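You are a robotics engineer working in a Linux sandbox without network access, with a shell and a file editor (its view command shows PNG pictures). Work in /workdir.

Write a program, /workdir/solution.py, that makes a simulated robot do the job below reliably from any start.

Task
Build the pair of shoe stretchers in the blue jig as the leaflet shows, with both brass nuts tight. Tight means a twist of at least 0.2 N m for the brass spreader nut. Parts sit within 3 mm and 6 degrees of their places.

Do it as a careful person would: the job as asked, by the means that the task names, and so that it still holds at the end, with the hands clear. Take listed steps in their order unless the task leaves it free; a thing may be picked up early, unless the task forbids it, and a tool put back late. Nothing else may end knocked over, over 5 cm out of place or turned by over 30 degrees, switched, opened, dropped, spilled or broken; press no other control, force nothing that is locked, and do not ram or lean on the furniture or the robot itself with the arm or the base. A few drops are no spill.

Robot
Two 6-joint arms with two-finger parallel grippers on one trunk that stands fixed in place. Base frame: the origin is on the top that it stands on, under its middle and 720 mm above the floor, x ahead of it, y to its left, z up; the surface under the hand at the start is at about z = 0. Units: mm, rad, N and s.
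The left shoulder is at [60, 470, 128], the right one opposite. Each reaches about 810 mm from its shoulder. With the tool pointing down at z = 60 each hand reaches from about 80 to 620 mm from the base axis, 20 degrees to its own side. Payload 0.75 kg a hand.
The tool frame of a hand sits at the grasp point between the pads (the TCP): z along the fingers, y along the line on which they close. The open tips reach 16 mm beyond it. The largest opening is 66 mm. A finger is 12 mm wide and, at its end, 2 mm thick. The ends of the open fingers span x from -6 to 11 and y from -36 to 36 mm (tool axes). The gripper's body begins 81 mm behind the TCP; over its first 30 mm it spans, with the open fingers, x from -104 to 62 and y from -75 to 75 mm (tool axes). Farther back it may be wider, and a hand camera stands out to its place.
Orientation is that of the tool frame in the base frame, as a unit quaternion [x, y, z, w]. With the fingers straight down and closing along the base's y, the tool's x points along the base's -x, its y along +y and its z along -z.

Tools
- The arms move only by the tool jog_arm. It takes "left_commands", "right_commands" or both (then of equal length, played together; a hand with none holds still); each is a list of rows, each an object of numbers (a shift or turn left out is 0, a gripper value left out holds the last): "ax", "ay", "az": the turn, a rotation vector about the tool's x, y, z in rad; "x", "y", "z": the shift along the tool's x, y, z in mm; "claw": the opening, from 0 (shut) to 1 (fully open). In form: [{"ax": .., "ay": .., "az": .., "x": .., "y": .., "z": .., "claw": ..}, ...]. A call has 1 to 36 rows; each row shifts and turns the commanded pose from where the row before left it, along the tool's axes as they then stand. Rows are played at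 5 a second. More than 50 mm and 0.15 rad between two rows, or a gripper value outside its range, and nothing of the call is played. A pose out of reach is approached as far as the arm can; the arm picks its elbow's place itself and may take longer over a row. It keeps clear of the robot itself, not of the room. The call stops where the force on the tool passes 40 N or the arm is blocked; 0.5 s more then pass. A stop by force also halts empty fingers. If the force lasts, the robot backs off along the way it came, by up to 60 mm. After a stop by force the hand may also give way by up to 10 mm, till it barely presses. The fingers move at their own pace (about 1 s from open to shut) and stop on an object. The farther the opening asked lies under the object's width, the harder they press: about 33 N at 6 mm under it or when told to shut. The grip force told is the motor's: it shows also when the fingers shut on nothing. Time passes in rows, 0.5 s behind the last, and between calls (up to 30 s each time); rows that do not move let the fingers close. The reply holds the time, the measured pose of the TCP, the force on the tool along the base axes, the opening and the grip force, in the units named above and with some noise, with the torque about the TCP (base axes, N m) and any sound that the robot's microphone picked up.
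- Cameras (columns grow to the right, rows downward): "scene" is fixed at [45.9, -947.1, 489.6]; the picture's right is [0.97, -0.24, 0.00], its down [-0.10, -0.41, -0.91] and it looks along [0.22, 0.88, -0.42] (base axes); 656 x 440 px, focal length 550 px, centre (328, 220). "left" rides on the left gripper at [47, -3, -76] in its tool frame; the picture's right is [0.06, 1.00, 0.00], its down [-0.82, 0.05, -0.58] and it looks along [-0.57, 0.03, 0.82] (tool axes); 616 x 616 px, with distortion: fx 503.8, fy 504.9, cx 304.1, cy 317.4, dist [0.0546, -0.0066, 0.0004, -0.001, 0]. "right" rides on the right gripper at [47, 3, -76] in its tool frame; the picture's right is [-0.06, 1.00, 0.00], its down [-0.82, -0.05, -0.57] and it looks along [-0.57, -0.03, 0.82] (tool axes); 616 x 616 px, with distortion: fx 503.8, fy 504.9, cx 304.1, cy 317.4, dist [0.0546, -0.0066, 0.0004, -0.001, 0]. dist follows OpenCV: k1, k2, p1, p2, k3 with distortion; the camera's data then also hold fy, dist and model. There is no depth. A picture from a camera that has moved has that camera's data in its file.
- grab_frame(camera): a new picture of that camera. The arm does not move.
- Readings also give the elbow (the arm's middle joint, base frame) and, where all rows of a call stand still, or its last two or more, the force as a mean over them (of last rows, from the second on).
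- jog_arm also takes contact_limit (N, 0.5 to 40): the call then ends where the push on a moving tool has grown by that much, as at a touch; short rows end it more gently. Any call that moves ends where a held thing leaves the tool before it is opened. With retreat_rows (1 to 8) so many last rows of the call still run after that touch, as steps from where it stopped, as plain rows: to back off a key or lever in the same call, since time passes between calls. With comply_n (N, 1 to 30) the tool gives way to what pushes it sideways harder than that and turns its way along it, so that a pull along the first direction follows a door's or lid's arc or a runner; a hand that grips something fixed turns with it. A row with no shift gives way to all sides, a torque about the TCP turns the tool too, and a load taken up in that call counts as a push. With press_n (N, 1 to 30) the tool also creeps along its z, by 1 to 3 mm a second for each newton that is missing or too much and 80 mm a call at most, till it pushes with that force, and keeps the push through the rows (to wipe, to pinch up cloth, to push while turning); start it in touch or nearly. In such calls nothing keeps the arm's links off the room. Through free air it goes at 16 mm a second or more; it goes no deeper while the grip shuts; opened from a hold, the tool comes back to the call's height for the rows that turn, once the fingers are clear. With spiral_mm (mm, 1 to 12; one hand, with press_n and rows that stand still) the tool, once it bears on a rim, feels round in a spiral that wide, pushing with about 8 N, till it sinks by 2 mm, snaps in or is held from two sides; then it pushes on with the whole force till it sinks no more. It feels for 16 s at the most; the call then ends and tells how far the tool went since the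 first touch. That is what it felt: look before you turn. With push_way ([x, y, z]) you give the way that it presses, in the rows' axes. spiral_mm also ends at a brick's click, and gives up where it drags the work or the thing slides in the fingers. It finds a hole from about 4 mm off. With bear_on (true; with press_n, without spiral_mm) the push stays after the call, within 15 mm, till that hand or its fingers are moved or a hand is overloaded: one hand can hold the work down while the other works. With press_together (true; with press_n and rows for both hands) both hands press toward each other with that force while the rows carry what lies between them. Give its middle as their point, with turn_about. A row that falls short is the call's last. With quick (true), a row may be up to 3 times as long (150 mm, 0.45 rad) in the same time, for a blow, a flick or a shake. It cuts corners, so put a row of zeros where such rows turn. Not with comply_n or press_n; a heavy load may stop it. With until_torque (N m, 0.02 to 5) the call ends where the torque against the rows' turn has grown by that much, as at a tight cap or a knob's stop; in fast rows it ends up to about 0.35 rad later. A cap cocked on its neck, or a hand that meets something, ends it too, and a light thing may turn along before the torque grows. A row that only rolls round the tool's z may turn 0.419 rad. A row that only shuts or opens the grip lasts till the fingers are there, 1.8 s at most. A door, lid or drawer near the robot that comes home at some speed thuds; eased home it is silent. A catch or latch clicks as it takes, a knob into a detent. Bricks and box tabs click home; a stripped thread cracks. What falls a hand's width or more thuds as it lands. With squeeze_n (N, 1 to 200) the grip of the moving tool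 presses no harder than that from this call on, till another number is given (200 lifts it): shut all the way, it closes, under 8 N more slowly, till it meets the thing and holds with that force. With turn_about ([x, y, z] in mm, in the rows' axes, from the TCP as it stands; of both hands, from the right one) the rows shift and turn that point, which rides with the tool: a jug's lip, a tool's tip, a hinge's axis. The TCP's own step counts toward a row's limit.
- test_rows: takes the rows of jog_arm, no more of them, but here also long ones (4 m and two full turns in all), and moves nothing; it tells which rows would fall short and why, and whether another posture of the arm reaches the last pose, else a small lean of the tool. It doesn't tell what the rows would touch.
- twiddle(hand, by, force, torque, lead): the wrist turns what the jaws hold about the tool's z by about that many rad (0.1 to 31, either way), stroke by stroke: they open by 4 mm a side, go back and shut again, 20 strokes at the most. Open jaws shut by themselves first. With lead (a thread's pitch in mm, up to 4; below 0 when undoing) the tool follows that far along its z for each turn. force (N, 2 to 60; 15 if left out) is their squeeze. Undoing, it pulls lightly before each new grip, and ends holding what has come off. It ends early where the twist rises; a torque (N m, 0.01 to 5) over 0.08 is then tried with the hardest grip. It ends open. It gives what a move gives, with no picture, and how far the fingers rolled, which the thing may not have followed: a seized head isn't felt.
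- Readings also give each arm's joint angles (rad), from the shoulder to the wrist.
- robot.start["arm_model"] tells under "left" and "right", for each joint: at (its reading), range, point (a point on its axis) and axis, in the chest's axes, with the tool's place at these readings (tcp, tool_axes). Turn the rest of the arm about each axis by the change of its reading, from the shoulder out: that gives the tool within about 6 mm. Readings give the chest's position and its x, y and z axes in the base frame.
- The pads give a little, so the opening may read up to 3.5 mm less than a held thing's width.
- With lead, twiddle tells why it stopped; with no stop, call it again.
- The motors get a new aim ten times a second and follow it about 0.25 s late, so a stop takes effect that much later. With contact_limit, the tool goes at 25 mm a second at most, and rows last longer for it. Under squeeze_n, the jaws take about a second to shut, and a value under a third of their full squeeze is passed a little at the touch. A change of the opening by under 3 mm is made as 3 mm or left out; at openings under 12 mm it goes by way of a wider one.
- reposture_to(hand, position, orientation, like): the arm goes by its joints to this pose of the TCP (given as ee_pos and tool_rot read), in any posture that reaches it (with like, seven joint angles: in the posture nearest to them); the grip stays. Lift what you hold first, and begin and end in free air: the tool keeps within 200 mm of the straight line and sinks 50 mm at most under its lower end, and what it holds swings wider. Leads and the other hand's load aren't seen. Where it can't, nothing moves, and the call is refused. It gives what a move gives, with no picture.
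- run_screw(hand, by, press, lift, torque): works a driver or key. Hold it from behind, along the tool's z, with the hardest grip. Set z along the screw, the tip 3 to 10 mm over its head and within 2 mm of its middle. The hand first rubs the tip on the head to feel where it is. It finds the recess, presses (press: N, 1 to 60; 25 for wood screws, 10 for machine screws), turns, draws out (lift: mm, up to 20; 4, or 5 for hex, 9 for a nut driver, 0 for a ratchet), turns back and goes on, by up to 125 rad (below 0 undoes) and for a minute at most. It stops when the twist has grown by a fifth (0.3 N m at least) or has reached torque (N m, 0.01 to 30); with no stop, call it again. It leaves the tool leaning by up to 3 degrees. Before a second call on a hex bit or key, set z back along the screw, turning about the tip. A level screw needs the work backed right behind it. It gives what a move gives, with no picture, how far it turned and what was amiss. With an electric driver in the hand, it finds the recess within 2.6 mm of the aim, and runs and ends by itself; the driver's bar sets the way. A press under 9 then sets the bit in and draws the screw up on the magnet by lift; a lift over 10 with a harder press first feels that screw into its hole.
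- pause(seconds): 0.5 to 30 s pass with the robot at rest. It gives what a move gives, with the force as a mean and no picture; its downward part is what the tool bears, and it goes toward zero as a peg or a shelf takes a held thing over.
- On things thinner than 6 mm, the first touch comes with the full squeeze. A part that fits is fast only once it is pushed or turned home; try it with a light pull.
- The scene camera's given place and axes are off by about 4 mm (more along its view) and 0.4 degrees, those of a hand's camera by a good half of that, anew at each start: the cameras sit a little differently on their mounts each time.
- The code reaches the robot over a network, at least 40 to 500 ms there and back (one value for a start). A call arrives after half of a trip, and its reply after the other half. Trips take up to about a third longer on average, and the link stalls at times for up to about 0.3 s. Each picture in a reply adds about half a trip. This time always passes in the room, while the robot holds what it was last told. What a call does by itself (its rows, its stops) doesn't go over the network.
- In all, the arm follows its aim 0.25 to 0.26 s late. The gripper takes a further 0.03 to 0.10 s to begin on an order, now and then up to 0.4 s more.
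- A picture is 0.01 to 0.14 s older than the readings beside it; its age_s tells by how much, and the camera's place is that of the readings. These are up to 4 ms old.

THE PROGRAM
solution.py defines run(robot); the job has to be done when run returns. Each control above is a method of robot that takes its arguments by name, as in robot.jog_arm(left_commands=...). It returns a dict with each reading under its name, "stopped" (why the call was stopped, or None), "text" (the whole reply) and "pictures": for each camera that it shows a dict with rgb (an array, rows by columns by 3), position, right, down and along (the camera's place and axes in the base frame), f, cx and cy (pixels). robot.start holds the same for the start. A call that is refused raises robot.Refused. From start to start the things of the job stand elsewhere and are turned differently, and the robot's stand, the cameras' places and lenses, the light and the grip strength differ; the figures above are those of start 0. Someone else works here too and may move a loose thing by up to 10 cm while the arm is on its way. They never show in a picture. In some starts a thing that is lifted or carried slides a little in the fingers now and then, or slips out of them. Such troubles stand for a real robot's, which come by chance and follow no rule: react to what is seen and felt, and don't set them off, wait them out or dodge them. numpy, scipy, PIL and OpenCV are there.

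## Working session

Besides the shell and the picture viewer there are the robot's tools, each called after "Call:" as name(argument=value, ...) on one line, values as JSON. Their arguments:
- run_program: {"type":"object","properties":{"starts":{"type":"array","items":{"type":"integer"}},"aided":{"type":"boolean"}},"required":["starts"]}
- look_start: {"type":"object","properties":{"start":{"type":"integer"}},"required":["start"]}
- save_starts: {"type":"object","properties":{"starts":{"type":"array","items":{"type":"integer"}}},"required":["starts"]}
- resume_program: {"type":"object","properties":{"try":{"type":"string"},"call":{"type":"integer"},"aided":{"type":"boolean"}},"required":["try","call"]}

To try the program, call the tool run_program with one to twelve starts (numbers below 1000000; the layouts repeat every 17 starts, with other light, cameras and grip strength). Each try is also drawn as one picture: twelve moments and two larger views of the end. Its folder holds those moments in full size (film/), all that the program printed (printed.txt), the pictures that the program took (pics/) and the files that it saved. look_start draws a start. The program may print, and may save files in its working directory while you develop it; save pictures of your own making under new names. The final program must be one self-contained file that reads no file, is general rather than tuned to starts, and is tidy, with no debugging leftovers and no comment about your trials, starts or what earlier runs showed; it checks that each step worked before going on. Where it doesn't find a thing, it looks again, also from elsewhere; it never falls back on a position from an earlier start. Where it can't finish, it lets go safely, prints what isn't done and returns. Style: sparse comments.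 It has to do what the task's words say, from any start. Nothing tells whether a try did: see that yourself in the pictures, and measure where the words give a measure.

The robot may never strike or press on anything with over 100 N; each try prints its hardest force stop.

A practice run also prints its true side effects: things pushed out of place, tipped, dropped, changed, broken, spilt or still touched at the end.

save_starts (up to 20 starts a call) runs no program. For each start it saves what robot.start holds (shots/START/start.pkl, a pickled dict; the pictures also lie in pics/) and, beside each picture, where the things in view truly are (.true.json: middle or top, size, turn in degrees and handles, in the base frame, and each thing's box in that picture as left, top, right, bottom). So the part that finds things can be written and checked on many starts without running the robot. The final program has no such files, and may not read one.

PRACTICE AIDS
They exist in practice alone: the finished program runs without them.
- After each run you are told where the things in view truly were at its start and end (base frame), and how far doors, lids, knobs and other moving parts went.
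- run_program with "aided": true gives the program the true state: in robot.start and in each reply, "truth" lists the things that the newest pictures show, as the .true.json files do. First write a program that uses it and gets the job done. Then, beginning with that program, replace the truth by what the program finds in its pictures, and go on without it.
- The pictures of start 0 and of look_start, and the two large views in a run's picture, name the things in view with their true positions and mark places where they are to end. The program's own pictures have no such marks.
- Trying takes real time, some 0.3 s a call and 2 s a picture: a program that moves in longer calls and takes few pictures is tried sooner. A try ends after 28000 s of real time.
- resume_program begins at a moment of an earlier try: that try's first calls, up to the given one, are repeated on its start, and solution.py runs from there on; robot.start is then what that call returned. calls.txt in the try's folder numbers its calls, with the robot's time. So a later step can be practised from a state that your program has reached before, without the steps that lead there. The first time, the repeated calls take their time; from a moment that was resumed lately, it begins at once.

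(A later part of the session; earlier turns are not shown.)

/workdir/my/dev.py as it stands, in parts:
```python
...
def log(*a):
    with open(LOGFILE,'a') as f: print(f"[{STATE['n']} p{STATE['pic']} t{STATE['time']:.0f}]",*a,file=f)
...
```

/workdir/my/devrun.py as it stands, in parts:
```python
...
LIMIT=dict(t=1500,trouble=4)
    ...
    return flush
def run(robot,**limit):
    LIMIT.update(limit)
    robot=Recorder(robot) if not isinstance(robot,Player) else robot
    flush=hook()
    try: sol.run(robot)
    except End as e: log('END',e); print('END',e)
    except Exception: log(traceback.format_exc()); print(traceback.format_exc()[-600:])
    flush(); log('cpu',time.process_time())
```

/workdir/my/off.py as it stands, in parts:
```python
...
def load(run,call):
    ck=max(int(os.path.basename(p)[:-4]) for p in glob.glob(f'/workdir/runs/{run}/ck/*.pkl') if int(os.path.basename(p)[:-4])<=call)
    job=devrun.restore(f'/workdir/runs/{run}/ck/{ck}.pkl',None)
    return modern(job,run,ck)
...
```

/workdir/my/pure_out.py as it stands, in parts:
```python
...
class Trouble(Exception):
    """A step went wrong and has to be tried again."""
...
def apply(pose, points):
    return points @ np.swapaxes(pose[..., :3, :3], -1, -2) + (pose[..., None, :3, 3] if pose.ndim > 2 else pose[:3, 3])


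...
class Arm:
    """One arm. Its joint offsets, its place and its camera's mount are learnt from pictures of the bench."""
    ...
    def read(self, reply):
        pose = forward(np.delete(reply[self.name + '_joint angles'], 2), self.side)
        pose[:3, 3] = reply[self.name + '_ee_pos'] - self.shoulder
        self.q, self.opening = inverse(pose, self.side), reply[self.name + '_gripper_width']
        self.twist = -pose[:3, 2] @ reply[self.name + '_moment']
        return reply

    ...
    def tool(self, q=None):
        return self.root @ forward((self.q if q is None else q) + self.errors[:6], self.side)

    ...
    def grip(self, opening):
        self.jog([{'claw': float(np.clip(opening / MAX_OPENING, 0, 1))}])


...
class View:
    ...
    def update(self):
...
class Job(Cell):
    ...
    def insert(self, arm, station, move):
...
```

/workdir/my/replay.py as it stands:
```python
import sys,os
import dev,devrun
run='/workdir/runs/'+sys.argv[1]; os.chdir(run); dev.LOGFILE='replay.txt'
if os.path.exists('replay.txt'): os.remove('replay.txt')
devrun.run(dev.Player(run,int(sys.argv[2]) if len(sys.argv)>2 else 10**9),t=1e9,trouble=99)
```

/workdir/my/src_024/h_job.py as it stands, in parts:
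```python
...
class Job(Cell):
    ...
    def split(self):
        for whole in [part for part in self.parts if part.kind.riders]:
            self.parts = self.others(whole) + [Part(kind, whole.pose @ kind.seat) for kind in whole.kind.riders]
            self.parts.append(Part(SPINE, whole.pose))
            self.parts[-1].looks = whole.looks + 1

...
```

Call:
run_program(starts=[1001,1002,1003,1004,1005,1006,1007,1008,1009,1010,1011,1012])

```text
start 1001: the program ran to its end; ended at 1559 s after 970 calls; force stops 0; side effects: none; picture: runs/024_start1001/film.png
truly, at the start (base frame, mm): stretcher spine middle [343.0, 175.0, 39.0], turned -90.0 degrees; cedar toe half middle [381.0, -468.0, 19.0], turned 133.0 degrees; cedar toe half middle [407.0, -166.0, 27.0], turned -90.0 degrees; cedar heel block middle [242.0, -155.0, 32.0], turned -90.0 degrees; spreader wedge middle [410.0, 416.0, 24.0], turned -150.0 degrees; stretcher spine middle [326.0, 292.0, 39.0], turned 87.0 degrees; cedar toe half middle [407.0, -368.0, 27.0], turned -90.0 degrees; cedar toe half middle [407.0, -301.0, 27.0], turned -90.0 degrees; cedar heel block middle [230.0, -255.0, 32.0], turned -103.0 degrees; spreader wedge middle [341.0, 444.0, 13.0], turned -116.0 degrees; brass spreader nut middle [186.0, 230.0, 11.0], turned 20.0 degrees; brass spreader nut middle [217.0, -315.0, 17.0], turned 178.0 degrees; stretcher jig middle [348.0, 0.0, 18.0], turned -90.0 degrees; stretcher board middle [348.0, 0.0, 11.0], turned -90.0 degrees; leaflet middle [622.0, 29.0, 133.0], turned -88.0 degrees
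truly, at the end (base frame, mm): stretcher spine middle [332.0, -55.0, 50.0], turned -90.0 degrees; cedar toe half middle [423.0, -29.0, 42.0], turned -91.0 degrees; cedar toe half middle [423.0, 30.0, 42.0], turned -90.0 degrees; cedar heel block middle [253.0, 56.0, 46.0], turned -90.0 degrees; spreader wedge middle [400.0, 56.0, 53.0], turned 90.0 degrees; stretcher spine middle [333.0, 56.0, 50.0], turned -90.0 degrees; cedar toe half middle [423.0, 82.0, 42.0], turned -90.0 degrees; cedar toe half middle [422.0, -81.0, 42.0], turned -90.0 degrees; cedar heel block middle [252.0, -54.0, 46.0], turned -90.0 degrees; spreader wedge middle [399.0, -55.0, 53.0], turned 89.0 degrees; brass spreader nut middle [400.0, 56.0, 73.0], turned 157.0 degrees; brass spreader nut middle [399.0, -55.0, 73.0], turned -164.0 degrees; stretcher jig middle [348.0, 0.0, 18.0], turned -90.0 degrees; stretcher board middle [348.0, 0.0, 11.0], turned -90.0 degrees

start 1002: the program ran to its end; ended at 1524 s after 962 calls; force stops 0; side effects: none; picture: runs/024_start1002/film.png
truly, at the start (base frame, mm): stretcher spine middle [383.0, 172.0, 39.0], turned 99.0 degrees; cedar toe half middle [407.0, -233.0, 27.0], turned -90.0 degrees; cedar toe half middle [407.0, -166.0, 27.0], turned -90.0 degrees; cedar heel block middle [245.0, -150.0, 32.0], turned 1.0 degrees; spreader wedge middle [495.0, 363.0, 24.0], turned 7.0 degrees; stretcher spine middle [343.0, 270.0, 39.0], turned -90.0 degrees; cedar toe half middle [396.0, -454.0, 22.0], turned 144.0 degrees; cedar toe half middle [407.0, -301.0, 27.0], turned -90.0 degrees; cedar heel block middle [250.0, -416.0, 32.0], turned -138.0 degrees; spreader wedge middle [432.0, 393.0, 24.0], turned 92.0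 degrees; brass spreader nut middle [207.0, 158.0, 17.0], turned 35.0 degrees; brass spreader nut middle [239.0, -328.0, 17.0], turned -36.0 degrees; stretcher jig middle [348.0, 0.0, 18.0], turned -90.0 degrees; stretcher board middle [348.0, 0.0, 11.0], turned -90.0 degrees; leaflet middle [627.0, 45.0, 133.0], turned -86.0 degrees
truly, at the end (base frame, mm): stretcher spine middle [332.0, -55.0, 50.0], turned -91.0 degrees; cedar toe half middle [424.0, 82.0, 42.0], turned -91.0 degrees; cedar toe half middle [423.0, 30.0, 42.0], turned -90.0 degrees; cedar heel block middle [254.0, 56.0, 46.0], turned -90.0 degrees; spreader wedge middle [399.0, -56.0, 53.0], turned -91.0 degrees; stretcher spine middle [334.0, 56.0, 50.0], turned -90.0 degrees; cedar toe half middle [422.0, -30.0, 42.0], turned -91.0 degrees; cedar toe half middle [422.0, -83.0, 42.0], turned -90.0 degrees; cedar heel block middle [253.0, -54.0, 46.0], turned -91.0 degrees; spreader wedge middle [401.0, 56.0, 53.0], turned -91.0 degrees; brass spreader nut middle [401.0, 56.0, 73.0], turned 174.0 degrees; brass spreader nut middle [399.0, -56.0, 73.0], turned 77.0 degrees; stretcher jig middle [348.0, 0.0, 18.0], turned -90.0 degrees; stretcher board middle [348.0, 0.0, 11.0], turned -90.0 degrees

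start 1003: the program ran to its end; ended at 1461 s after 974 calls; force stops 0; side effects: none; picture: runs/024_start1003/film.png
truly, at the start (base frame, mm): stretcher spine middle [343.0, 175.0, 39.0], turned -90.0 degrees; cedar toe half middle [363.0, -459.0, 17.0], turned -119.0 degrees; cedar toe half middle [407.0, -166.0, 27.0], turned -90.0 degrees; cedar heel block middle [233.0, -163.0, 32.0], turned -89.0 degrees; spreader wedge middle [461.0, 449.0, 13.0], turned 66.0 degrees; stretcher spine middle [424.0, 259.0, 39.0], turned -93.0 degrees; cedar toe half middle [407.0, -368.0, 27.0], turned -90.0 degrees; cedar toe half middle [407.0, -301.0, 27.0], turned -90.0 degrees; cedar heel block middle [244.0, -281.0, 32.0], turned -65.0 degrees; spreader wedge middle [349.0, 413.0, 24.0], turned 116.0 degrees; brass spreader nut middle [217.0, 337.0, 17.0], turned 31.0 degrees; brass spreader nut middle [237.0, -342.0, 17.0], turned 92.0 degrees; stretcher jig middle [348.0, 0.0, 18.0], turned -90.0 degrees; stretcher board middle [348.0, 0.0, 11.0], turned -90.0 degrees; leaflet middle [636.0, -12.0, 133.0], turned -89.0 degrees
truly, at the end (base frame, mm): stretcher spine middle [333.0, -55.0, 50.0], turned -90.0 degrees; cedar toe half middle [423.0, -30.0, 42.0], turned -91.0 degrees; cedar toe half middle [422.0, 29.0, 42.0], turned -90.0 degrees; cedar heel block middle [252.0, 56.0, 46.0], turned -90.0 degrees; spreader wedge middle [399.0, -55.0, 53.0], turned -91.0 degrees; stretcher spine middle [333.0, 56.0, 50.0], turned -90.0 degrees; cedar toe half middle [422.0, 82.0, 42.0], turned -90.0 degrees; cedar toe half middle [422.0, -82.0, 42.0], turned -91.0 degrees; cedar heel block middle [253.0, -54.0, 46.0], turned -91.0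 degrees; spreader wedge middle [400.0, 56.0, 53.0], turned 90.0 degrees; brass spreader nut middle [400.0, 55.0, 73.0], turned 144.0 degrees; brass spreader nut middle [400.0, -55.0, 73.0], turned 157.0 degrees; stretcher jig middle [348.0, 0.0, 18.0], turned -90.0 degrees; stretcher board middle [348.0, 0.0, 11.0], turned -90.0 degrees

start 1004: the program ran to its end; ended at 1554 s after 1023 calls; force stops 0; side effects: none; picture: runs/024_start1004/film.png
truly, at the start (base frame, mm): stretcher spine middle [343.0, 175.0, 39.0], turned -90.0 degrees; cedar toe half middle [407.0, -233.0, 27.0], turned -90.0 degrees; cedar toe half middle [407.0, -166.0, 27.0], turned -90.0 degrees; cedar heel block middle [185.0, -264.0, 28.0], turned 166.0 degrees; spreader wedge middle [314.0, 379.0, 24.0], turned -40.0 degrees; stretcher spine middle [343.0, 270.0, 39.0], turned -90.0 degrees; cedar toe half middle [386.0, -463.0, 17.0], turned 95.0 degrees; cedar toe half middle [407.0, -301.0, 27.0], turned -90.0 degrees; cedar heel block middle [290.0, -202.0, 32.0], turned 19.0 degrees; spreader wedge middle [494.0, 231.0, 24.0], turned 175.0 degrees; brass spreader nut middle [218.0, 417.0, 17.0], turned -35.0 degrees; brass spreader nut middle [203.0, -394.0, 17.0], turned -147.0 degrees; stretcher jig middle [348.0, 0.0, 18.0], turned -90.0 degrees; stretcher board middle [348.0, 0.0, 11.0], turned -90.0 degrees; leaflet middle [625.0, -32.0, 133.0], turned -91.0 degrees
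truly, at the end (base frame, mm): stretcher spine middle [332.0, -55.0, 50.0], turned -90.0 degrees; cedar toe half middle [423.0, 82.0, 42.0], turned -89.0 degrees; cedar toe half middle [422.0, 29.0, 42.0], turned -91.0 degrees; cedar heel block middle [252.0, -55.0, 46.0], turned -90.0 degrees; spreader wedge middle [400.0, 55.0, 53.0], turned -90.0 degrees; stretcher spine middle [333.0, 56.0, 50.0], turned -90.0 degrees; cedar toe half middle [422.0, -29.0, 42.0], turned -91.0 degrees; cedar toe half middle [422.0, -82.0, 42.0], turned -90.0 degrees; cedar heel block middle [253.0, 56.0, 46.0], turned -90.0 degrees; spreader wedge middle [399.0, -55.0, 53.0], turned 89.0 degrees; brass spreader nut middle [400.0, 56.0, 73.0], turned 29.0 degrees; brass spreader nut middle [399.0, -56.0, 73.0], turned -80.0 degrees; stretcher jig middle [348.0, 0.0, 18.0], turned -90.0 degrees; stretcher board middle [348.0, 0.0, 11.0], turned -90.0 degrees

start 1005: the program ran to its end; ended at 1586 s after 994 calls; force stops 0; side effects: none; picture: runs/024_start1005/film.png
truly, at the start (base frame, mm): stretcher spine middle [343.0, 175.0, 39.0], turned -90.0 degrees; cedar toe half middle [407.0, -233.0, 27.0], turned -90.0 degrees; cedar toe half middle [407.0, -166.0, 27.0], turned -90.0 degrees; cedar heel block middle [209.0, -397.0, 32.0], turned -81.0 degrees; spreader wedge middle [392.0, 360.0, 24.0], turned 21.0 degrees; stretcher spine middle [343.0, 270.0, 39.0], turned -90.0 degrees; cedar toe half middle [407.0, -368.0, 27.0], turned -90.0 degrees; cedar toe half middle [373.0, -468.0, 17.0], turned -80.0 degrees; cedar heel block middle [208.0, -183.0, 32.0], turned 83.0 degrees; spreader wedge middle [509.0, 349.0, 14.0], turned 6.0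 degrees; brass spreader nut middle [204.0, 236.0, 17.0], turned -39.0 degrees; brass spreader nut middle [250.0, -238.0, 17.0], turned -157.0 degrees; stretcher jig middle [348.0, 0.0, 18.0], turned -90.0 degrees; stretcher board middle [348.0, 0.0, 11.0], turned -90.0 degrees; leaflet middle [624.0, 28.0, 133.0], turned -93.0 degrees
truly, at the end (base frame, mm): stretcher spine middle [334.0, -55.0, 50.0], turned -90.0 degrees; cedar toe half middle [422.0, 82.0, 42.0], turned -90.0 degrees; cedar toe half middle [421.0, 29.0, 42.0], turned -90.0 degrees; cedar heel block middle [253.0, -54.0, 46.0], turned -90.0 degrees; spreader wedge middle [399.0, 55.0, 53.0], turned -90.0 degrees; stretcher spine middle [332.0, 56.0, 50.0], turned -90.0 degrees; cedar toe half middle [424.0, -29.0, 42.0], turned -91.0 degrees; cedar toe half middle [423.0, -82.0, 42.0], turned -91.0 degrees; cedar heel block middle [251.0, 56.0, 46.0], turned -90.0 degrees; spreader wedge middle [400.0, -55.0, 53.0], turned -91.0 degrees; brass spreader nut middle [399.0, 56.0, 73.0], turned 95.0 degrees; brass spreader nut middle [401.0, -55.0, 73.0], turned -31.0 degrees; stretcher jig middle [348.0, 0.0, 18.0], turned -90.0 degrees; stretcher board middle [348.0, 0.0, 11.0], turned -90.0 degrees

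start 1006: the program ran to its end; ended at 1656 s after 931 calls; force stops 0; side effects: none; picture: runs/024_start1006/film.png
truly, at the start (base frame, mm): stretcher spine middle [343.0, 175.0, 39.0], turned -90.0 degrees; cedar toe half middle [407.0, -233.0, 27.0], turned -90.0 degrees; cedar toe half middle [407.0, -166.0, 27.0], turned -90.0 degrees; cedar heel block middle [283.0, -435.0, 27.0], turned 59.0 degrees; spreader wedge middle [492.0, 321.0, 24.0], turned 127.0 degrees; stretcher spine middle [343.0, 270.0, 39.0], turned -90.0 degrees; cedar toe half middle [407.0, -368.0, 27.0], turned -90.0 degrees; cedar toe half middle [407.0, -301.0, 27.0], turned -90.0 degrees; cedar heel block middle [237.0, -197.0, 32.0], turned 165.0 degrees; spreader wedge middle [337.0, 394.0, 24.0], turned -135.0 degrees; brass spreader nut middle [268.0, 330.0, 17.0], turned -90.0 degrees; brass spreader nut middle [152.0, -24.0, 6.0], turned -71.0 degrees; stretcher jig middle [348.0, 0.0, 18.0], turned -90.0 degrees; stretcher board middle [348.0, 0.0, 11.0], turned -90.0 degrees; leaflet middle [636.0, -34.0, 133.0], turned -91.0 degrees
truly, at the end (base frame, mm): stretcher spine middle [333.0, -55.0, 50.0], turned -91.0 degrees; cedar toe half middle [424.0, 82.0, 42.0], turned -90.0 degrees; cedar toe half middle [424.0, 29.0, 42.0], turned -90.0 degrees; cedar heel block middle [253.0, -55.0, 46.0], turned -91.0 degrees; spreader wedge middle [401.0, -56.0, 53.0], turned 89.0 degrees; stretcher spine middle [334.0, 56.0, 50.0], turned -90.0 degrees; cedar toe half middle [424.0, -30.0, 42.0], turned -92.0 degrees; cedar toe half middle [423.0, -83.0, 42.0], turned -91.0 degrees; cedar heel block middle [254.0, 56.0, 46.0], turned -90.0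 degrees; spreader wedge middle [401.0, 56.0, 53.0], turned -91.0 degrees; brass spreader nut middle [401.0, 56.0, 73.0], turned 1.0 degrees; brass spreader nut middle [400.0, -56.0, 73.0], turned 61.0 degrees; stretcher jig middle [348.0, 0.0, 18.0], turned -90.0 degrees; stretcher board middle [348.0, 0.0, 11.0], turned -90.0 degrees

start 1007: the program ran to its end; ended at 1881 s after 1144 calls; force stops 0; side effects: none; picture: runs/024_start1007/film.png
truly, at the start (base frame, mm): stretcher spine middle [343.0, 175.0, 39.0], turned -90.0 degrees; cedar toe half middle [407.0, -233.0, 27.0], turned -90.0 degrees; cedar toe half middle [407.0, -166.0, 27.0], turned -90.0 degrees; cedar heel block middle [239.0, -157.0, 32.0], turned 39.0 degrees; spreader wedge middle [410.0, 334.0, 24.0], turned 17.0 degrees; stretcher spine middle [343.0, 270.0, 39.0], turned -90.0 degrees; cedar toe half middle [457.0, -454.0, 22.0], turned 158.0 degrees; cedar toe half middle [407.0, -301.0, 27.0], turned -90.0 degrees; cedar heel block middle [198.0, -273.0, 32.0], turned -118.0 degrees; spreader wedge middle [517.0, 379.0, 13.0], turned -10.0 degrees; brass spreader nut middle [74.0, 136.0, 6.0], turned -35.0 degrees; brass spreader nut middle [211.0, -395.0, 17.0], turned 26.0 degrees; stretcher jig middle [348.0, 0.0, 18.0], turned -90.0 degrees; stretcher board middle [348.0, 0.0, 11.0], turned -90.0 degrees; leaflet middle [621.0, 44.0, 133.0], turned -89.0 degrees
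truly, at the end (base frame, mm): stretcher spine middle [332.0, -55.0, 50.0], turned -91.0 degrees; cedar toe half middle [422.0, -29.0, 42.0], turned -91.0 degrees; cedar toe half middle [423.0, 29.0, 42.0], turned -90.0 degrees; cedar heel block middle [253.0, 55.0, 46.0], turned -90.0 degrees; spreader wedge middle [401.0, 55.0, 53.0], turned -90.0 degrees; stretcher spine middle [334.0, 56.0, 50.0], turned -90.0 degrees; cedar toe half middle [424.0, 81.0, 42.0], turned -90.0 degrees; cedar toe half middle [422.0, -82.0, 42.0], turned -90.0 degrees; cedar heel block middle [252.0, -55.0, 46.0], turned -90.0 degrees; spreader wedge middle [400.0, -56.0, 53.0], turned -91.0 degrees; brass spreader nut middle [401.0, 56.0, 73.0], turned 67.0 degrees; brass spreader nut middle [399.0, -56.0, 73.0], turned 151.0 degrees; stretcher jig middle [348.0, 0.0, 18.0], turned -90.0 degrees; stretcher board middle [348.0, 0.0, 11.0], turned -90.0 degrees; leaflet middle [621.0, 44.0, 133.0], turned -89.0 degrees

start 1008: the program ran to its end; ended at 1997 s after 1151 calls; force stops 0; side effects: none; picture: runs/024_start1008/film.png
truly, at the start (base frame, mm): stretcher spine middle [343.0, 175.0, 39.0], turned -90.0 degrees; cedar toe half middle [407.0, -233.0, 27.0], turned -90.0 degrees; cedar toe half middle [407.0, -166.0, 27.0], turned -90.0 degrees; cedar heel block middle [221.0, -381.0, 32.0], turned -175.0 degrees; spreader wedge middle [557.0, 267.0, 14.0], turned -73.0 degrees; stretcher spine middle [343.0, 270.0, 39.0], turned -90.0 degrees; cedar toe half middle [372.0, -483.0, 17.0], turned -36.0 degrees; cedar toe half middle [407.0, -301.0, 27.0], turned -90.0 degrees; cedar heel block middle [256.0, -160.0, 32.0], turned -5.0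 degrees; brass spreader nut middle [212.0, -243.0, 17.0], turned 127.0 degrees; stretcher jig middle [348.0, 0.0, 18.0], turned -90.0 degrees; stretcher board middle [348.0, 0.0, 11.0], turned -90.0 degrees; leaflet middle [619.0, -59.0, 133.0], turned -88.0 degrees
truly, at the end (base frame, mm): stretcher spine middle [334.0, -55.0, 50.0], turned -90.0 degrees; cedar toe half middle [424.0, 82.0, 42.0], turned -90.0 degrees; cedar toe half middle [424.0, 29.0, 42.0], turned -90.0 degrees; cedar heel block middle [254.0, -54.0, 46.0], turned -91.0 degrees; spreader wedge middle [401.0, -55.0, 53.0], turned 89.0 degrees; stretcher spine middle [334.0, 56.0, 50.0], turned -90.0 degrees; cedar toe half middle [424.0, -30.0, 42.0], turned -91.0 degrees; cedar toe half middle [423.0, -82.0, 42.0], turned -91.0 degrees; cedar heel block middle [254.0, 57.0, 46.0], turned -90.0 degrees; spreader wedge middle [402.0, 56.0, 53.0], turned -90.0 degrees; brass spreader nut middle [401.0, 56.0, 73.0], turned 56.0 degrees; stretcher jig middle [348.0, 0.0, 18.0], turned -90.0 degrees; stretcher board middle [348.0, 0.0, 11.0], turned -90.0 degrees; leaflet middle [619.0, -59.0, 133.0], turned -88.0 degrees

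start 1009: the program ran to its end; ended at 1413 s after 964 calls; force stops 0; side effects: none; picture: runs/024_start1009/film.png
truly, at the start (base frame, mm): stretcher spine middle [343.0, 175.0, 39.0], turned -90.0 degrees; cedar toe half middle [407.0, -233.0, 27.0], turned -90.0 degrees; cedar toe half middle [407.0, -166.0, 27.0], turned -90.0 degrees; cedar heel block middle [234.0, -172.0, 32.0], turned -111.0 degrees; spreader wedge middle [465.0, 365.0, 24.0], turned -111.0 degrees; stretcher spine middle [343.0, 270.0, 39.0], turned -90.0 degrees; cedar toe half middle [407.0, -368.0, 27.0], turned -90.0 degrees; cedar toe half middle [407.0, -301.0, 27.0], turned -90.0 degrees; cedar heel block middle [207.0, -288.0, 32.0], turned 75.0 degrees; spreader wedge middle [414.0, 376.0, 24.0], turned -89.0 degrees; brass spreader nut middle [232.0, 428.0, 12.0], turned -64.0 degrees; brass spreader nut middle [292.0, -401.0, 17.0], turned 30.0 degrees; stretcher jig middle [348.0, 0.0, 18.0], turned -90.0 degrees; stretcher board middle [348.0, 0.0, 11.0], turned -90.0 degrees; leaflet middle [618.0, 40.0, 133.0], turned -91.0 degrees
truly, at the end (base frame, mm): stretcher spine middle [333.0, -55.0, 50.0], turned -91.0 degrees; cedar toe half middle [424.0, 82.0, 42.0], turned -90.0 degrees; cedar toe half middle [424.0, 29.0, 42.0], turned -90.0 degrees; cedar heel block middle [254.0, 56.0, 46.0], turned -90.0 degrees; spreader wedge middle [401.0, -56.0, 53.0], turned 89.0 degrees; stretcher spine middle [334.0, 56.0, 50.0], turned -90.0 degrees; cedar toe half middle [424.0, -30.0, 42.0], turned -91.0 degrees; cedar toe half middle [423.0, -82.0, 42.0], turned -90.0 degrees; cedar heel block middle [253.0, -55.0, 46.0], turned -91.0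 degrees; spreader wedge middle [402.0, 55.0, 53.0], turned -91.0 degrees; brass spreader nut middle [401.0, 56.0, 73.0], turned 80.0 degrees; brass spreader nut middle [400.0, -56.0, 73.0], turned 138.0 degrees; stretcher jig middle [348.0, 0.0, 18.0], turned -90.0 degrees; stretcher board middle [348.0, 0.0, 11.0], turned -90.0 degrees; leaflet middle [618.0, 40.0, 133.0], turned -91.0 degrees

start 1010: the program ran to its end; ended at 1575 s after 984 calls; force stops 0; side effects: none; picture: runs/024_start1010/film.png
truly, at the start (base frame, mm): stretcher spine middle [343.0, 175.0, 39.0], turned -90.0 degrees; cedar toe half middle [407.0, -233.0, 27.0], turned -90.0 degrees; cedar toe half middle [407.0, -166.0, 27.0], turned -90.0 degrees; cedar heel block middle [278.0, -260.0, 32.0], turned 119.0 degrees; spreader wedge middle [544.0, 382.0, 15.0], turned 71.0 degrees; stretcher spine middle [347.0, 301.0, 39.0], turned -102.0 degrees; cedar toe half middle [345.0, -470.0, 17.0], turned 103.0 degrees; cedar toe half middle [407.0, -301.0, 27.0], turned -90.0 degrees; cedar heel block middle [146.0, -313.0, 22.0], turned 10.0 degrees; spreader wedge middle [408.0, 455.0, 15.0], turned -170.0 degrees; brass spreader nut middle [210.0, 212.0, 17.0], turned -178.0 degrees; brass spreader nut middle [155.0, -128.0, 6.0], turned 145.0 degrees; stretcher jig middle [348.0, 0.0, 18.0], turned -90.0 degrees; stretcher board middle [348.0, 0.0, 11.0], turned -90.0 degrees; leaflet middle [637.0, -23.0, 133.0], turned -90.0 degrees
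truly, at the end (base frame, mm): stretcher spine middle [333.0, -55.0, 50.0], turned -90.0 degrees; cedar toe half middle [422.0, 83.0, 42.0], turned -90.0 degrees; cedar toe half middle [423.0, 30.0, 42.0], turned -90.0 degrees; cedar heel block middle [252.0, 56.0, 46.0], turned -89.0 degrees; spreader wedge middle [401.0, -56.0, 53.0], turned 89.0 degrees; stretcher spine middle [333.0, 56.0, 50.0], turned -90.0 degrees; cedar toe half middle [424.0, -29.0, 42.0], turned -91.0 degrees; cedar toe half middle [423.0, -82.0, 42.0], turned -91.0 degrees; cedar heel block middle [253.0, -54.0, 46.0], turned -90.0 degrees; spreader wedge middle [401.0, 56.0, 53.0], turned 90.0 degrees; brass spreader nut middle [400.0, 56.0, 73.0], turned -74.0 degrees; brass spreader nut middle [400.0, -55.0, 73.0], turned -91.0 degrees; stretcher jig middle [348.0, 0.0, 18.0], turned -90.0 degrees; stretcher board middle [348.0, 0.0, 11.0], turned -90.0 degrees

start 1011: the program ran to its end; ended at 1446 s after 981 calls; force stops 0; side effects: none; picture: runs/024_start1011/film.png
truly, at the start (base frame, mm): stretcher spine middle [343.0, 175.0, 39.0], turned -90.0 degrees; cedar toe half middle [407.0, -233.0, 27.0], turned -90.0 degrees; cedar toe half middle [407.0, -166.0, 27.0], turned -90.0 degrees; cedar heel block middle [249.0, -150.0, 32.0], turned 167.0 degrees; spreader wedge middle [456.0, 368.0, 24.0], turned -27.0 degrees; stretcher spine middle [343.0, 270.0, 39.0], turned -90.0 degrees; cedar toe half middle [440.0, -451.0, 22.0], turned 138.0 degrees; cedar toe half middle [407.0, -301.0, 27.0], turned -90.0 degrees; spreader wedge middle [348.0, 365.0, 24.0], turned -90.0 degrees; brass spreader nut middle [282.0, 401.0, 17.0], turned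 -11.0 degrees; brass spreader nut middle [235.0, -392.0, 17.0], turned -10.0 degrees; stretcher jig middle [348.0, 0.0, 18.0], turned -90.0 degrees; stretcher board middle [348.0, 0.0, 11.0], turned -90.0 degrees; leaflet middle [640.0, -19.0, 133.0], turned -90.0 degrees
truly, at the end (base frame, mm): stretcher spine middle [333.0, -55.0, 50.0], turned -91.0 degrees; cedar toe half middle [422.0, 80.0, 42.0], turned -91.0 degrees; cedar toe half middle [422.0, 28.0, 42.0], turned -90.0 degrees; cedar heel block middle [253.0, 56.0, 46.0], turned -90.0 degrees; spreader wedge middle [399.0, 54.0, 53.0], turned 90.0 degrees; stretcher spine middle [333.0, 55.0, 50.0], turned -90.0 degrees; cedar toe half middle [423.0, -29.0, 42.0], turned -91.0 degrees; cedar toe half middle [422.0, -82.0, 42.0], turned -91.0 degrees; cedar heel block middle [252.0, -54.0, 46.0], turned -91.0 degrees; spreader wedge middle [400.0, -55.0, 53.0], turned -91.0 degrees; brass spreader nut middle [400.0, 55.0, 73.0], turned 88.0 degrees; brass spreader nut middle [400.0, -56.0, 73.0], turned 136.0 degrees; stretcher jig middle [348.0, 0.0, 18.0], turned -90.0 degrees; stretcher board middle [348.0, 0.0, 11.0], turned -90.0 degrees

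start 1012: the program ran to its end; ended at 1485 s after 982 calls; force stops 0; side effects: none; picture: runs/024_start1012/film.png
truly, at the start (base frame, mm): stretcher spine middle [343.0, 175.0, 39.0], turned -90.0 degrees; cedar toe half middle [407.0, -233.0, 27.0], turned -90.0 degrees; cedar toe half middle [407.0, -166.0, 27.0], turned -90.0 degrees; cedar heel block middle [220.0, -331.0, 32.0], turned -87.0 degrees; stretcher spine middle [343.0, 270.0, 39.0], turned -90.0 degrees; cedar toe half middle [350.0, -452.0, 22.0], turned 139.0 degrees; cedar toe half middle [407.0, -301.0, 27.0], turned -90.0 degrees; cedar heel block middle [178.0, -219.0, 27.0], turned -42.0 degrees; spreader wedge middle [476.0, 377.0, 24.0], turned 48.0 degrees; brass spreader nut middle [200.0, -431.0, 11.0], turned -115.0 degrees; stretcher jig middle [348.0, 0.0, 18.0], turned -90.0 degrees; stretcher board middle [348.0, 0.0, 11.0], turned -90.0 degrees; leaflet middle [621.0, -54.0, 133.0], turned -88.0 degrees
truly, at the end (base frame, mm): stretcher spine middle [333.0, -55.0, 50.0], turned -90.0 degrees; cedar toe half middle [422.0, 82.0, 42.0], turned -90.0 degrees; cedar toe half middle [422.0, 30.0, 42.0], turned -90.0 degrees; cedar heel block middle [253.0, -54.0, 46.0], turned -90.0 degrees; spreader wedge middle [400.0, 56.0, 53.0], turned -90.0 degrees; stretcher spine middle [332.0, 56.0, 50.0], turned -90.0 degrees; cedar toe half middle [423.0, -29.0, 42.0], turned -90.0 degrees; cedar toe half middle [423.0, -82.0, 42.0], turned -91.0 degrees; cedar heel block middle [252.0, 56.0, 46.0], turned -90.0 degrees; spreader wedge middle [400.0, -56.0, 53.0], turned -91.0 degrees; brass spreader nut middle [399.0, 56.0, 73.0], turned -47.0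 degrees; brass spreader nut middle [400.0, -56.0, 73.0], turned -6.0 degrees; stretcher jig middle [348.0, 0.0, 18.0], turned -90.0 degrees; stretcher board middle [348.0, 0.0, 11.0], turned -90.0 degrees; leaflet middle [621.0, -54.0, 133.0], turned -88.0 degrees
```

```bash
cd /workdir/runs; for r in 024_start*; do echo "$r: printed=[$(cat $r/printed.txt | head -c 300)]"; done; ls 024_start1008; ls 024_start1008/pics | tail -8; ls 024_start1008/film; tail -5 024_start1008/calls.txt
```

```text
024_start1001: printed=[]
024_start1002: printed=[]
024_start1003: printed=[]
024_start1004: printed=[]
024_start1005: printed=[]
024_start1006: printed=[]
024_start1007: printed=[]
024_start1008: printed=[]
024_start1009: printed=[]
024_start1010: printed=[]
024_start1011: printed=[]
024_start1012: printed=[]
calls.txt
film
film.png
pics
printed.txt
solution.py
953_right.json
953_right.png
959_right.json
959_right.png
963_right.json
963_right.png
996_right.json
996_right.png
00_0s.png
01_62s.png
02_103s.png
03_171s.png
04_308s.png
05_438s.png
06_703s.png
07_928s.png
08_1142s.png
09_1404s.png
10_1645s.png
11_1997s.png
1147 1988.4 s jog_arm
1148 1988.6 s grab_frame
1149 1992.4 s jog_arm
1150 1992.6 s grab_frame
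1151 1996.5 s jog_arm
```

View /workdir/runs/024_start1008/film.png

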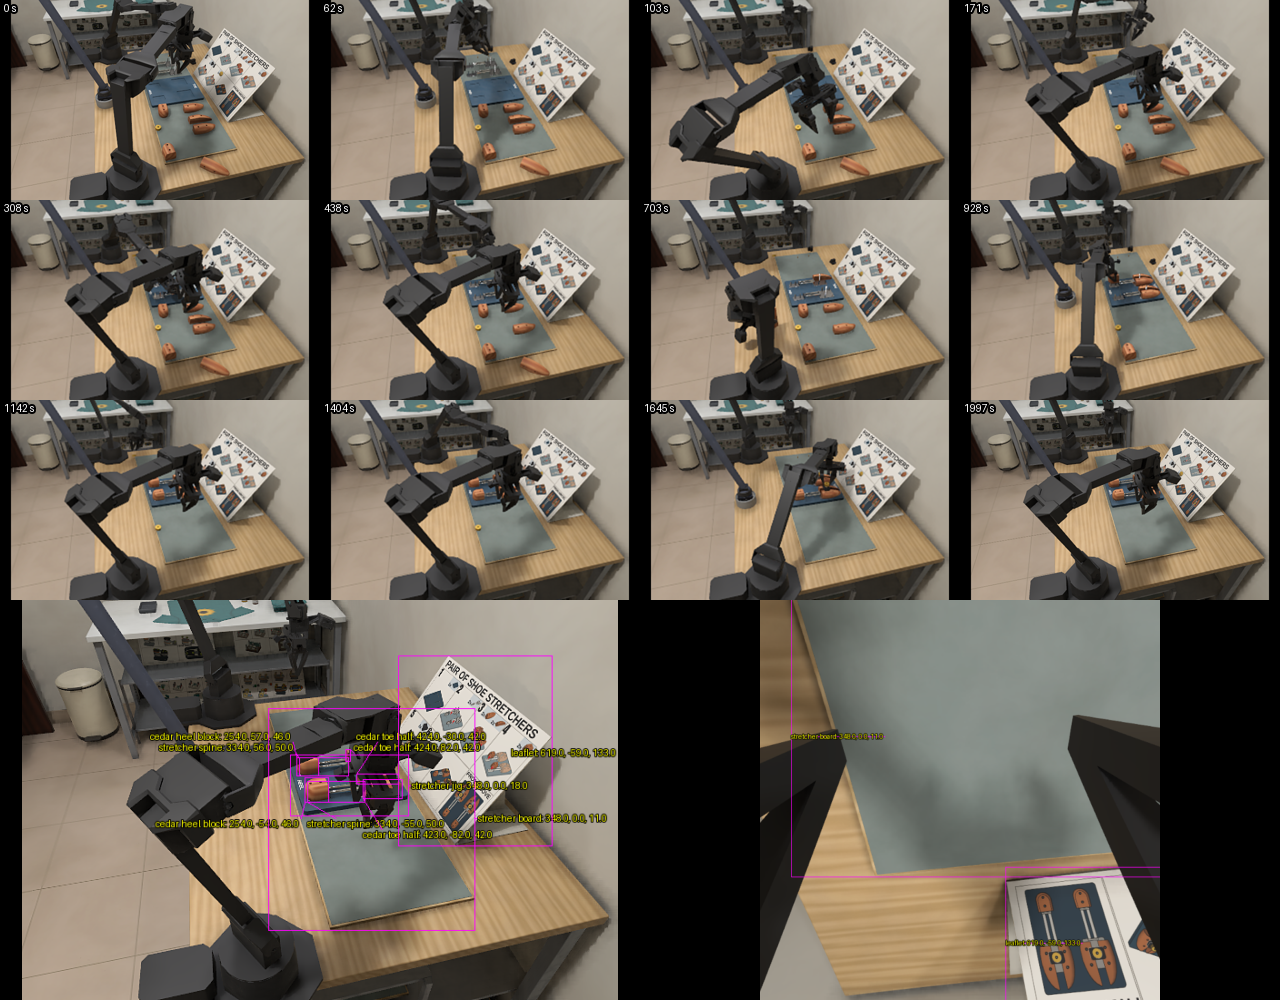

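```bash
cd /workdir/my; cat > lastpics.py <<'EOF'
import sys,glob,os,cv2,numpy as np
ims=[]
for r in sorted(glob.glob(f'/workdir/runs/{sys.argv[1]}_start*')):
    ps=sorted(glob.glob(r+'/pics/*.png'),key=lambda p:int(os.path.basename(p).split('_')[0]))
    im=cv2.imread(ps[-int(sys.argv[2]) if len(sys.argv)>2 else -1]); im=cv2.resize(im[::-1,::-1],(400,400),interpolation=cv2.INTER_AREA)
    cv2.putText(im,r.split('start')[1],(5,22),0,0.8,(0,255,255),2); ims.append(im)
while len(ims)%4: ims.append(ims[0]*0)
cv2.imwrite('o.png',np.vstack([np.hstack(ims[i:i+4]) for i in range(0,len(ims),4)]))
EOF
python3 lastpics.py 024 2; ls ../runs/024_start1008/pics/*.png | wc -l; ls ../runs/024_start1008/pics/ | grep png | sort -n | tail -4
```

```text
211
1206_left.png
1209_right.png
1211_right.png
1213_right.png
```

View /workdir/my/o.png

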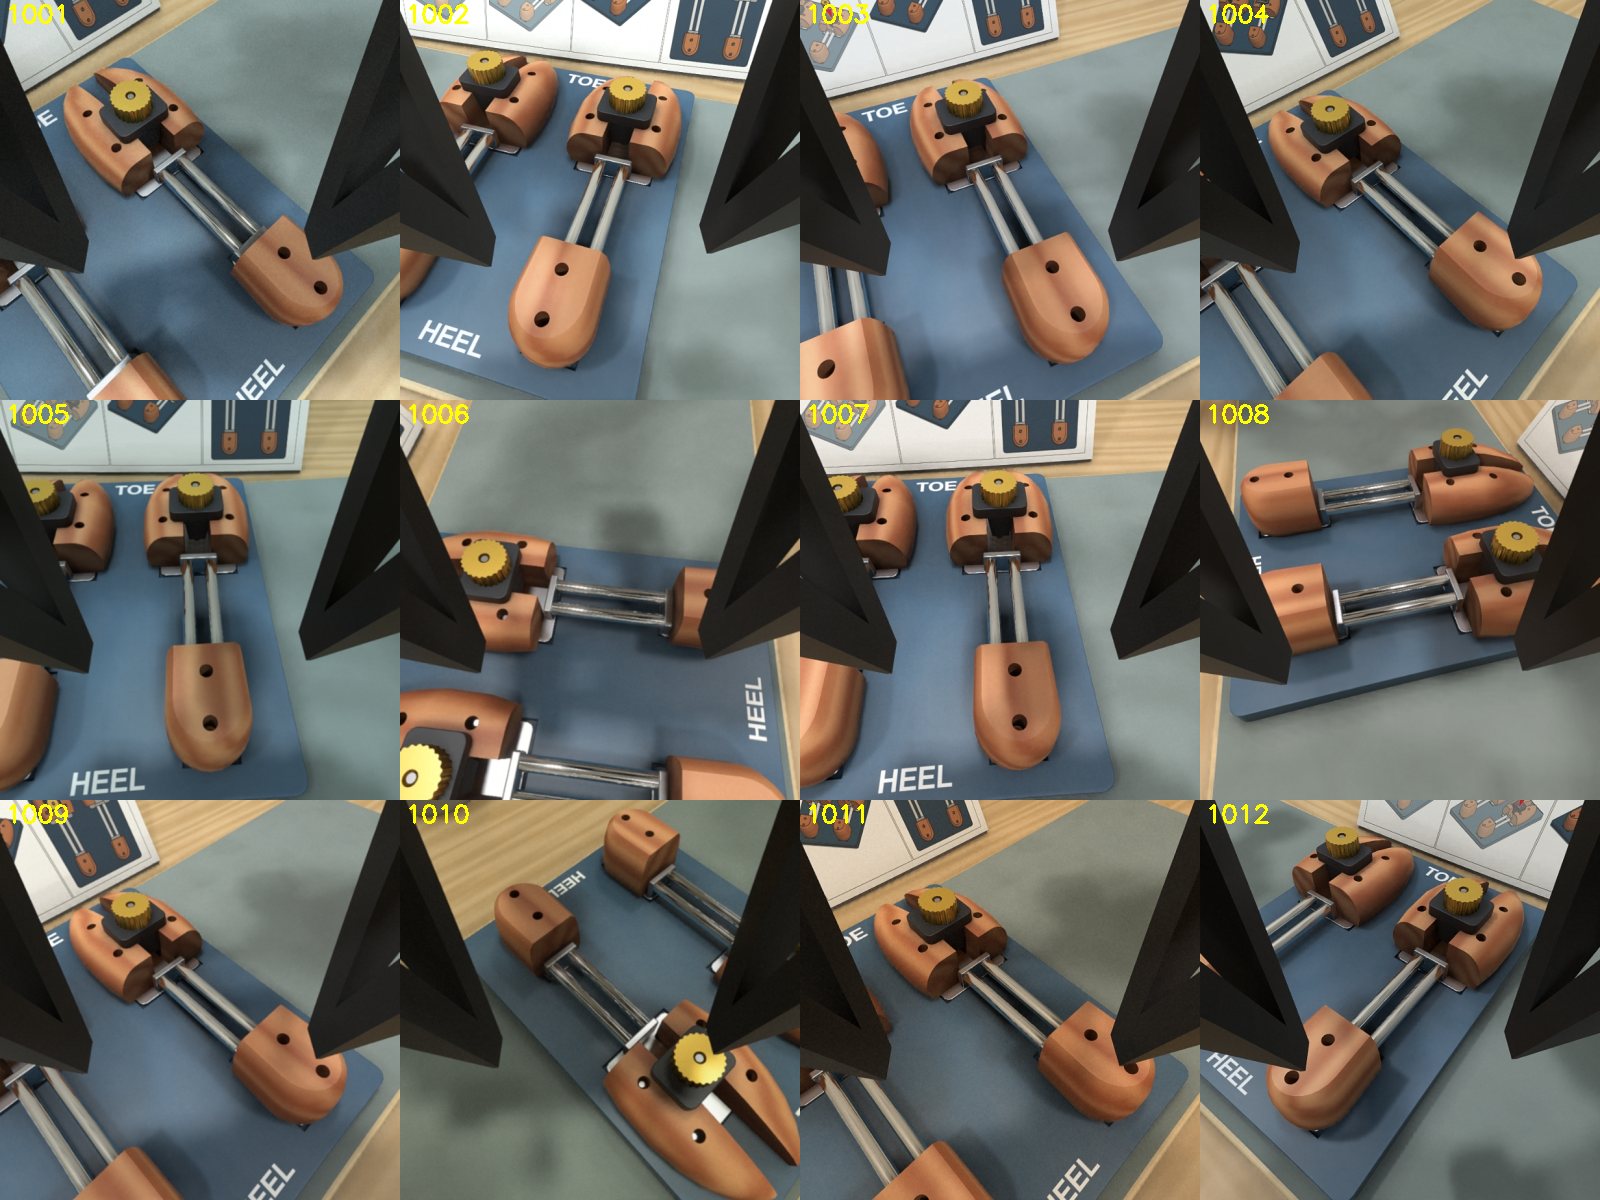

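```bash
cd /workdir/my; grep -hE "held thing left|slipped out" ../runs/0{19,20,21,22,23}_*/log.txt | wc -l; for r in ../runs/0{19,20,21,22,23}_*; do awk -v r=$(basename $r) '/\] -- /{k=$5" "$6} /gripped/{g=$1; gsub(/\[/,"",g)} /held thing left|slipped out/{c=$1; gsub(/\[/,"",c); print r,k,"calls after grip",c-g,$8,$9,$10}' $r/log.txt; done; sed -n 1,200p dev.py
```

```text
15
019_start6 nut -1 calls after grip 1 row 6 (right
020_start10 heel block calls after grip 3 row 8 (right
020_start3 left toe calls after grip 1 row 6 (right
021_start19 left toe calls after grip 3 row 8 (right
021_start19 right toe calls after grip 3 row 6 (right
021_start26 spine -1 calls after grip 3 row 6 (left
021_start28 spine 1 calls after grip 3 row 4 (left
021_start28 left toe calls after grip 3 row 17 (right
021_start31 spine -1 calls after grip 10 row 8 (left
022_start18 left toe calls after grip 1 half has slipped
022_start26 heel block calls after grip 3 row 6 (right
022_start28 left toe calls after grip 3 row 6 (right
022_start38 heel block calls after grip 3 row 15 (right
022_start40 left toe calls after grip 1 half has slipped
023_start51 left toe calls after grip 3 row 5 (right
# development wrapper: logs every call, keeps replies for offline replay
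import os, sys, time, pickle, traceback
os.environ.setdefault('OPENBLAS_NUM_THREADS','1')
import numpy as np, cv2
np.set_printoptions(precision=2,suppress=True,linewidth=200)
LOGFILE='log.txt'
STATE=dict(n=0,pic=-1,time=0)
def log(*a):
    with open(LOGFILE,'a') as f: print(f"[{STATE['n']} p{STATE['pic']} t{STATE['time']:.0f}]",*a,file=f)
class Recorder:
    def __init__(s,robot):
        s.robot=robot; s.start=robot.start; s.Refused=robot.Refused; s.f=open('tape.pkl','wb'); os.makedirs('tp',exist_ok=True)
    def __getattr__(s,name):
        def call(**kw):
            r=getattr(s.robot,name)(**kw); STATE['n']+=1; STATE['time']=r.get('time',STATE['time'])
            d=dict(r)
            if d.get('pictures'):
                d['pictures']={}
                for k,p in r['pictures'].items():
                    STATE['pic']+=1; cv2.imwrite(f"tp/{STATE['pic']}.png",p['rgb'][:,:,::-1],[cv2.IMWRITE_PNG_COMPRESSION,1]); d['pictures'][k]={**p,'rgb':STATE['pic']}
            pickle.dump((name,kw,d),s.f); s.f.flush()
            if r.get('stopped'): log('STOPPED',name,r['stopped'])
            return r
        return call
class End(BaseException): pass
def tape(run):
    f=open(f'{run}/tape.pkl','rb'); out=[]
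    while True:
        try: out.append(pickle.load(f))
        except EOFError: return out
class Player:
    class Refused(Exception): pass
    def __init__(s,run,until=10**9): s.run=run; s.t=tape(run)[:until]; s.i=0; s.start={}; STATE.update(n=0,pic=-1,time=0)
    def __getattr__(s,name):
        def call(**kw):
            if s.i>=len(s.t): raise End('tape ended')
            n,k,d=s.t[s.i]; s.i+=1
            if n!=name or set(k)!=set(kw): raise End(f'diverged at {s.i}: {n} {list(k)} vs {name} {list(kw)}')
            d=dict(d); STATE['n']+=1; STATE['time']=d.get('time',STATE['time'])
            if d.get('pictures'):
                d['pictures']={c:{**p,'rgb':cv2.imread(f"{s.run}/tp/{p['rgb']}.png")[:,:,::-1].copy()} for c,p in d['pictures'].items()}; STATE['pic']+=1
            return d
        return call
def draw(view,items=(),mask=True):
    im=view.image[:,:,::-1].copy()
    if mask: im[cv2.morphologyEx(view.free.astype(np.uint8),cv2.MORPH_GRADIENT,np.ones((2,2),np.uint8))>0]=(255,0,255)
    for sh,T in items:
        for p in view.outline(sh,T,step=3)[1]: cv2.circle(im,tuple(int(round(v)) for v in p),0,(0,255,0),-1)
    return np.ascontiguousarray(im[::-1,::-1])
def grid(ims,cols,path,size=None):
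    ims=[cv2.resize(i,(size,size),interpolation=cv2.INTER_AREA) if size else i for i in ims]
    while len(ims)%cols: ims.append(np.zeros_like(ims[0]))
    cv2.imwrite(path,np.vstack([np.hstack(ims[i:i+cols]) for i in range(0,len(ims),cols)]))
```

```bash
cd /workdir/my; python3 - <<'EOF'
s=open('devrun.py').read()
s=s.replace("def run(robot,**limit):\n    LIMIT.update(limit)\n",'''def inject(count,p):
    "practice only: let go of the load on the way, to exercise the recovery"
    fol=Arm.follow; st=dict(left=count,rng=None)
    def f2(self,path,opening=None,gain=1.0,**o):
        if self.load and not o and gain==1.0 and len(path)>=6 and st['left'] and sys._getframe(1).f_code.co_name=='travel':
            if st['rng'] is None: st['rng']=np.random.default_rng(int(abs(self.first['position'][0])*1000))
            if st['rng'].random()<p:
                st['left']-=1; k=int(st['rng'].integers(1,len(path)-3))
                fol(self,path[:k],gain=0); fol(self,path[k:k+3],min(self.width+12,66),gain=0); self.grip(0)
                log('DROP',self.load.kind.name,apply(self.tool()@self.load.pose,self.load.shape.middle),self.opening)
                raise Trouble('let go for practice')
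        return fol(self,path,opening,gain,**o)
    Arm.follow=f2
def run(robot,**limit):
    LIMIT.update(limit)
    if limit.get('drops'): inject(limit['drops'],0.22)
''')
open('devrun.py','w').write(s)
s=open('replay.py').read().replace("trouble=99)","trouble=99,drops=int(os.environ.get('DROPS',0)))"); open('replay.py','w').write(s)
EOF
cat > ../solution.py <<'EOF'
import sys; sys.path.insert(0,'/workdir/my'); import devrun
def run(robot): devrun.run(robot,t=4200,trouble=25,drops=4)
EOF
du -sh ../runs; df -h /workdir | tail -1; DROPS=4 timeout 300 python3 replay.py 023_start42 200; tail -5 ../runs/023_start42/replay.txt | cut -c1-200
```

```text
13G	../runs
/dev/vda        252G   14G   68G  18% /
END tape ended
[200 p75 t436] arrived left 1.0 [ 1.6 -0.9 -0.4] [1.2969, 0.4884, 1.5186, 0.106, 1.351, 0.7229] [-0.0037, -0.0266, -0.0035, 0.0009, 0.0004, 0.0094] [0.0, -0.0388, -0.0297, -0.0031, 0.0674, 0.0128] [ 1
[200 p75 t436] plan left toe half 0.3 2 [(0, 0, 0), (1, 0, 0)]
[200 p75 t436] way 0.07 0 0.5 26.5 [24.17 28.  ]
[200 p75 t436] END tape ended
[200 p75 t436] cpu 62.132280696
```

```bash
cd /workdir/my; DROPS=4 timeout 400 python3 replay.py 023_start66 500; tail -4 ../runs/023_start66/replay.txt | cut -c1-200
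```

```text
END diverged at 246: jog_arm ['right_commands'] vs jog_arm ['right_commands', 'contact_limit']
[243 p87 t562] way 0.07 0 2.8 28.8 [28. 28.]
[244 p87 t566] arrived right 1.0 [237.8  70.2  22.2] [1.0883, 0.9147, 0.6482, -0.2761, 1.5006, -2.0425] [0.2064, -0.4229, 0.8503, 0.4679, -0.1511, 2.7409] [0.2359, 0.0068, 0.7492, 0.4641, -0.2054, 2.7
[244 p87 t566] END diverged at 246: jog_arm ['right_commands'] vs jog_arm ['right_commands', 'contact_limit']
[244 p87 t566] cpu 69.504202889
```

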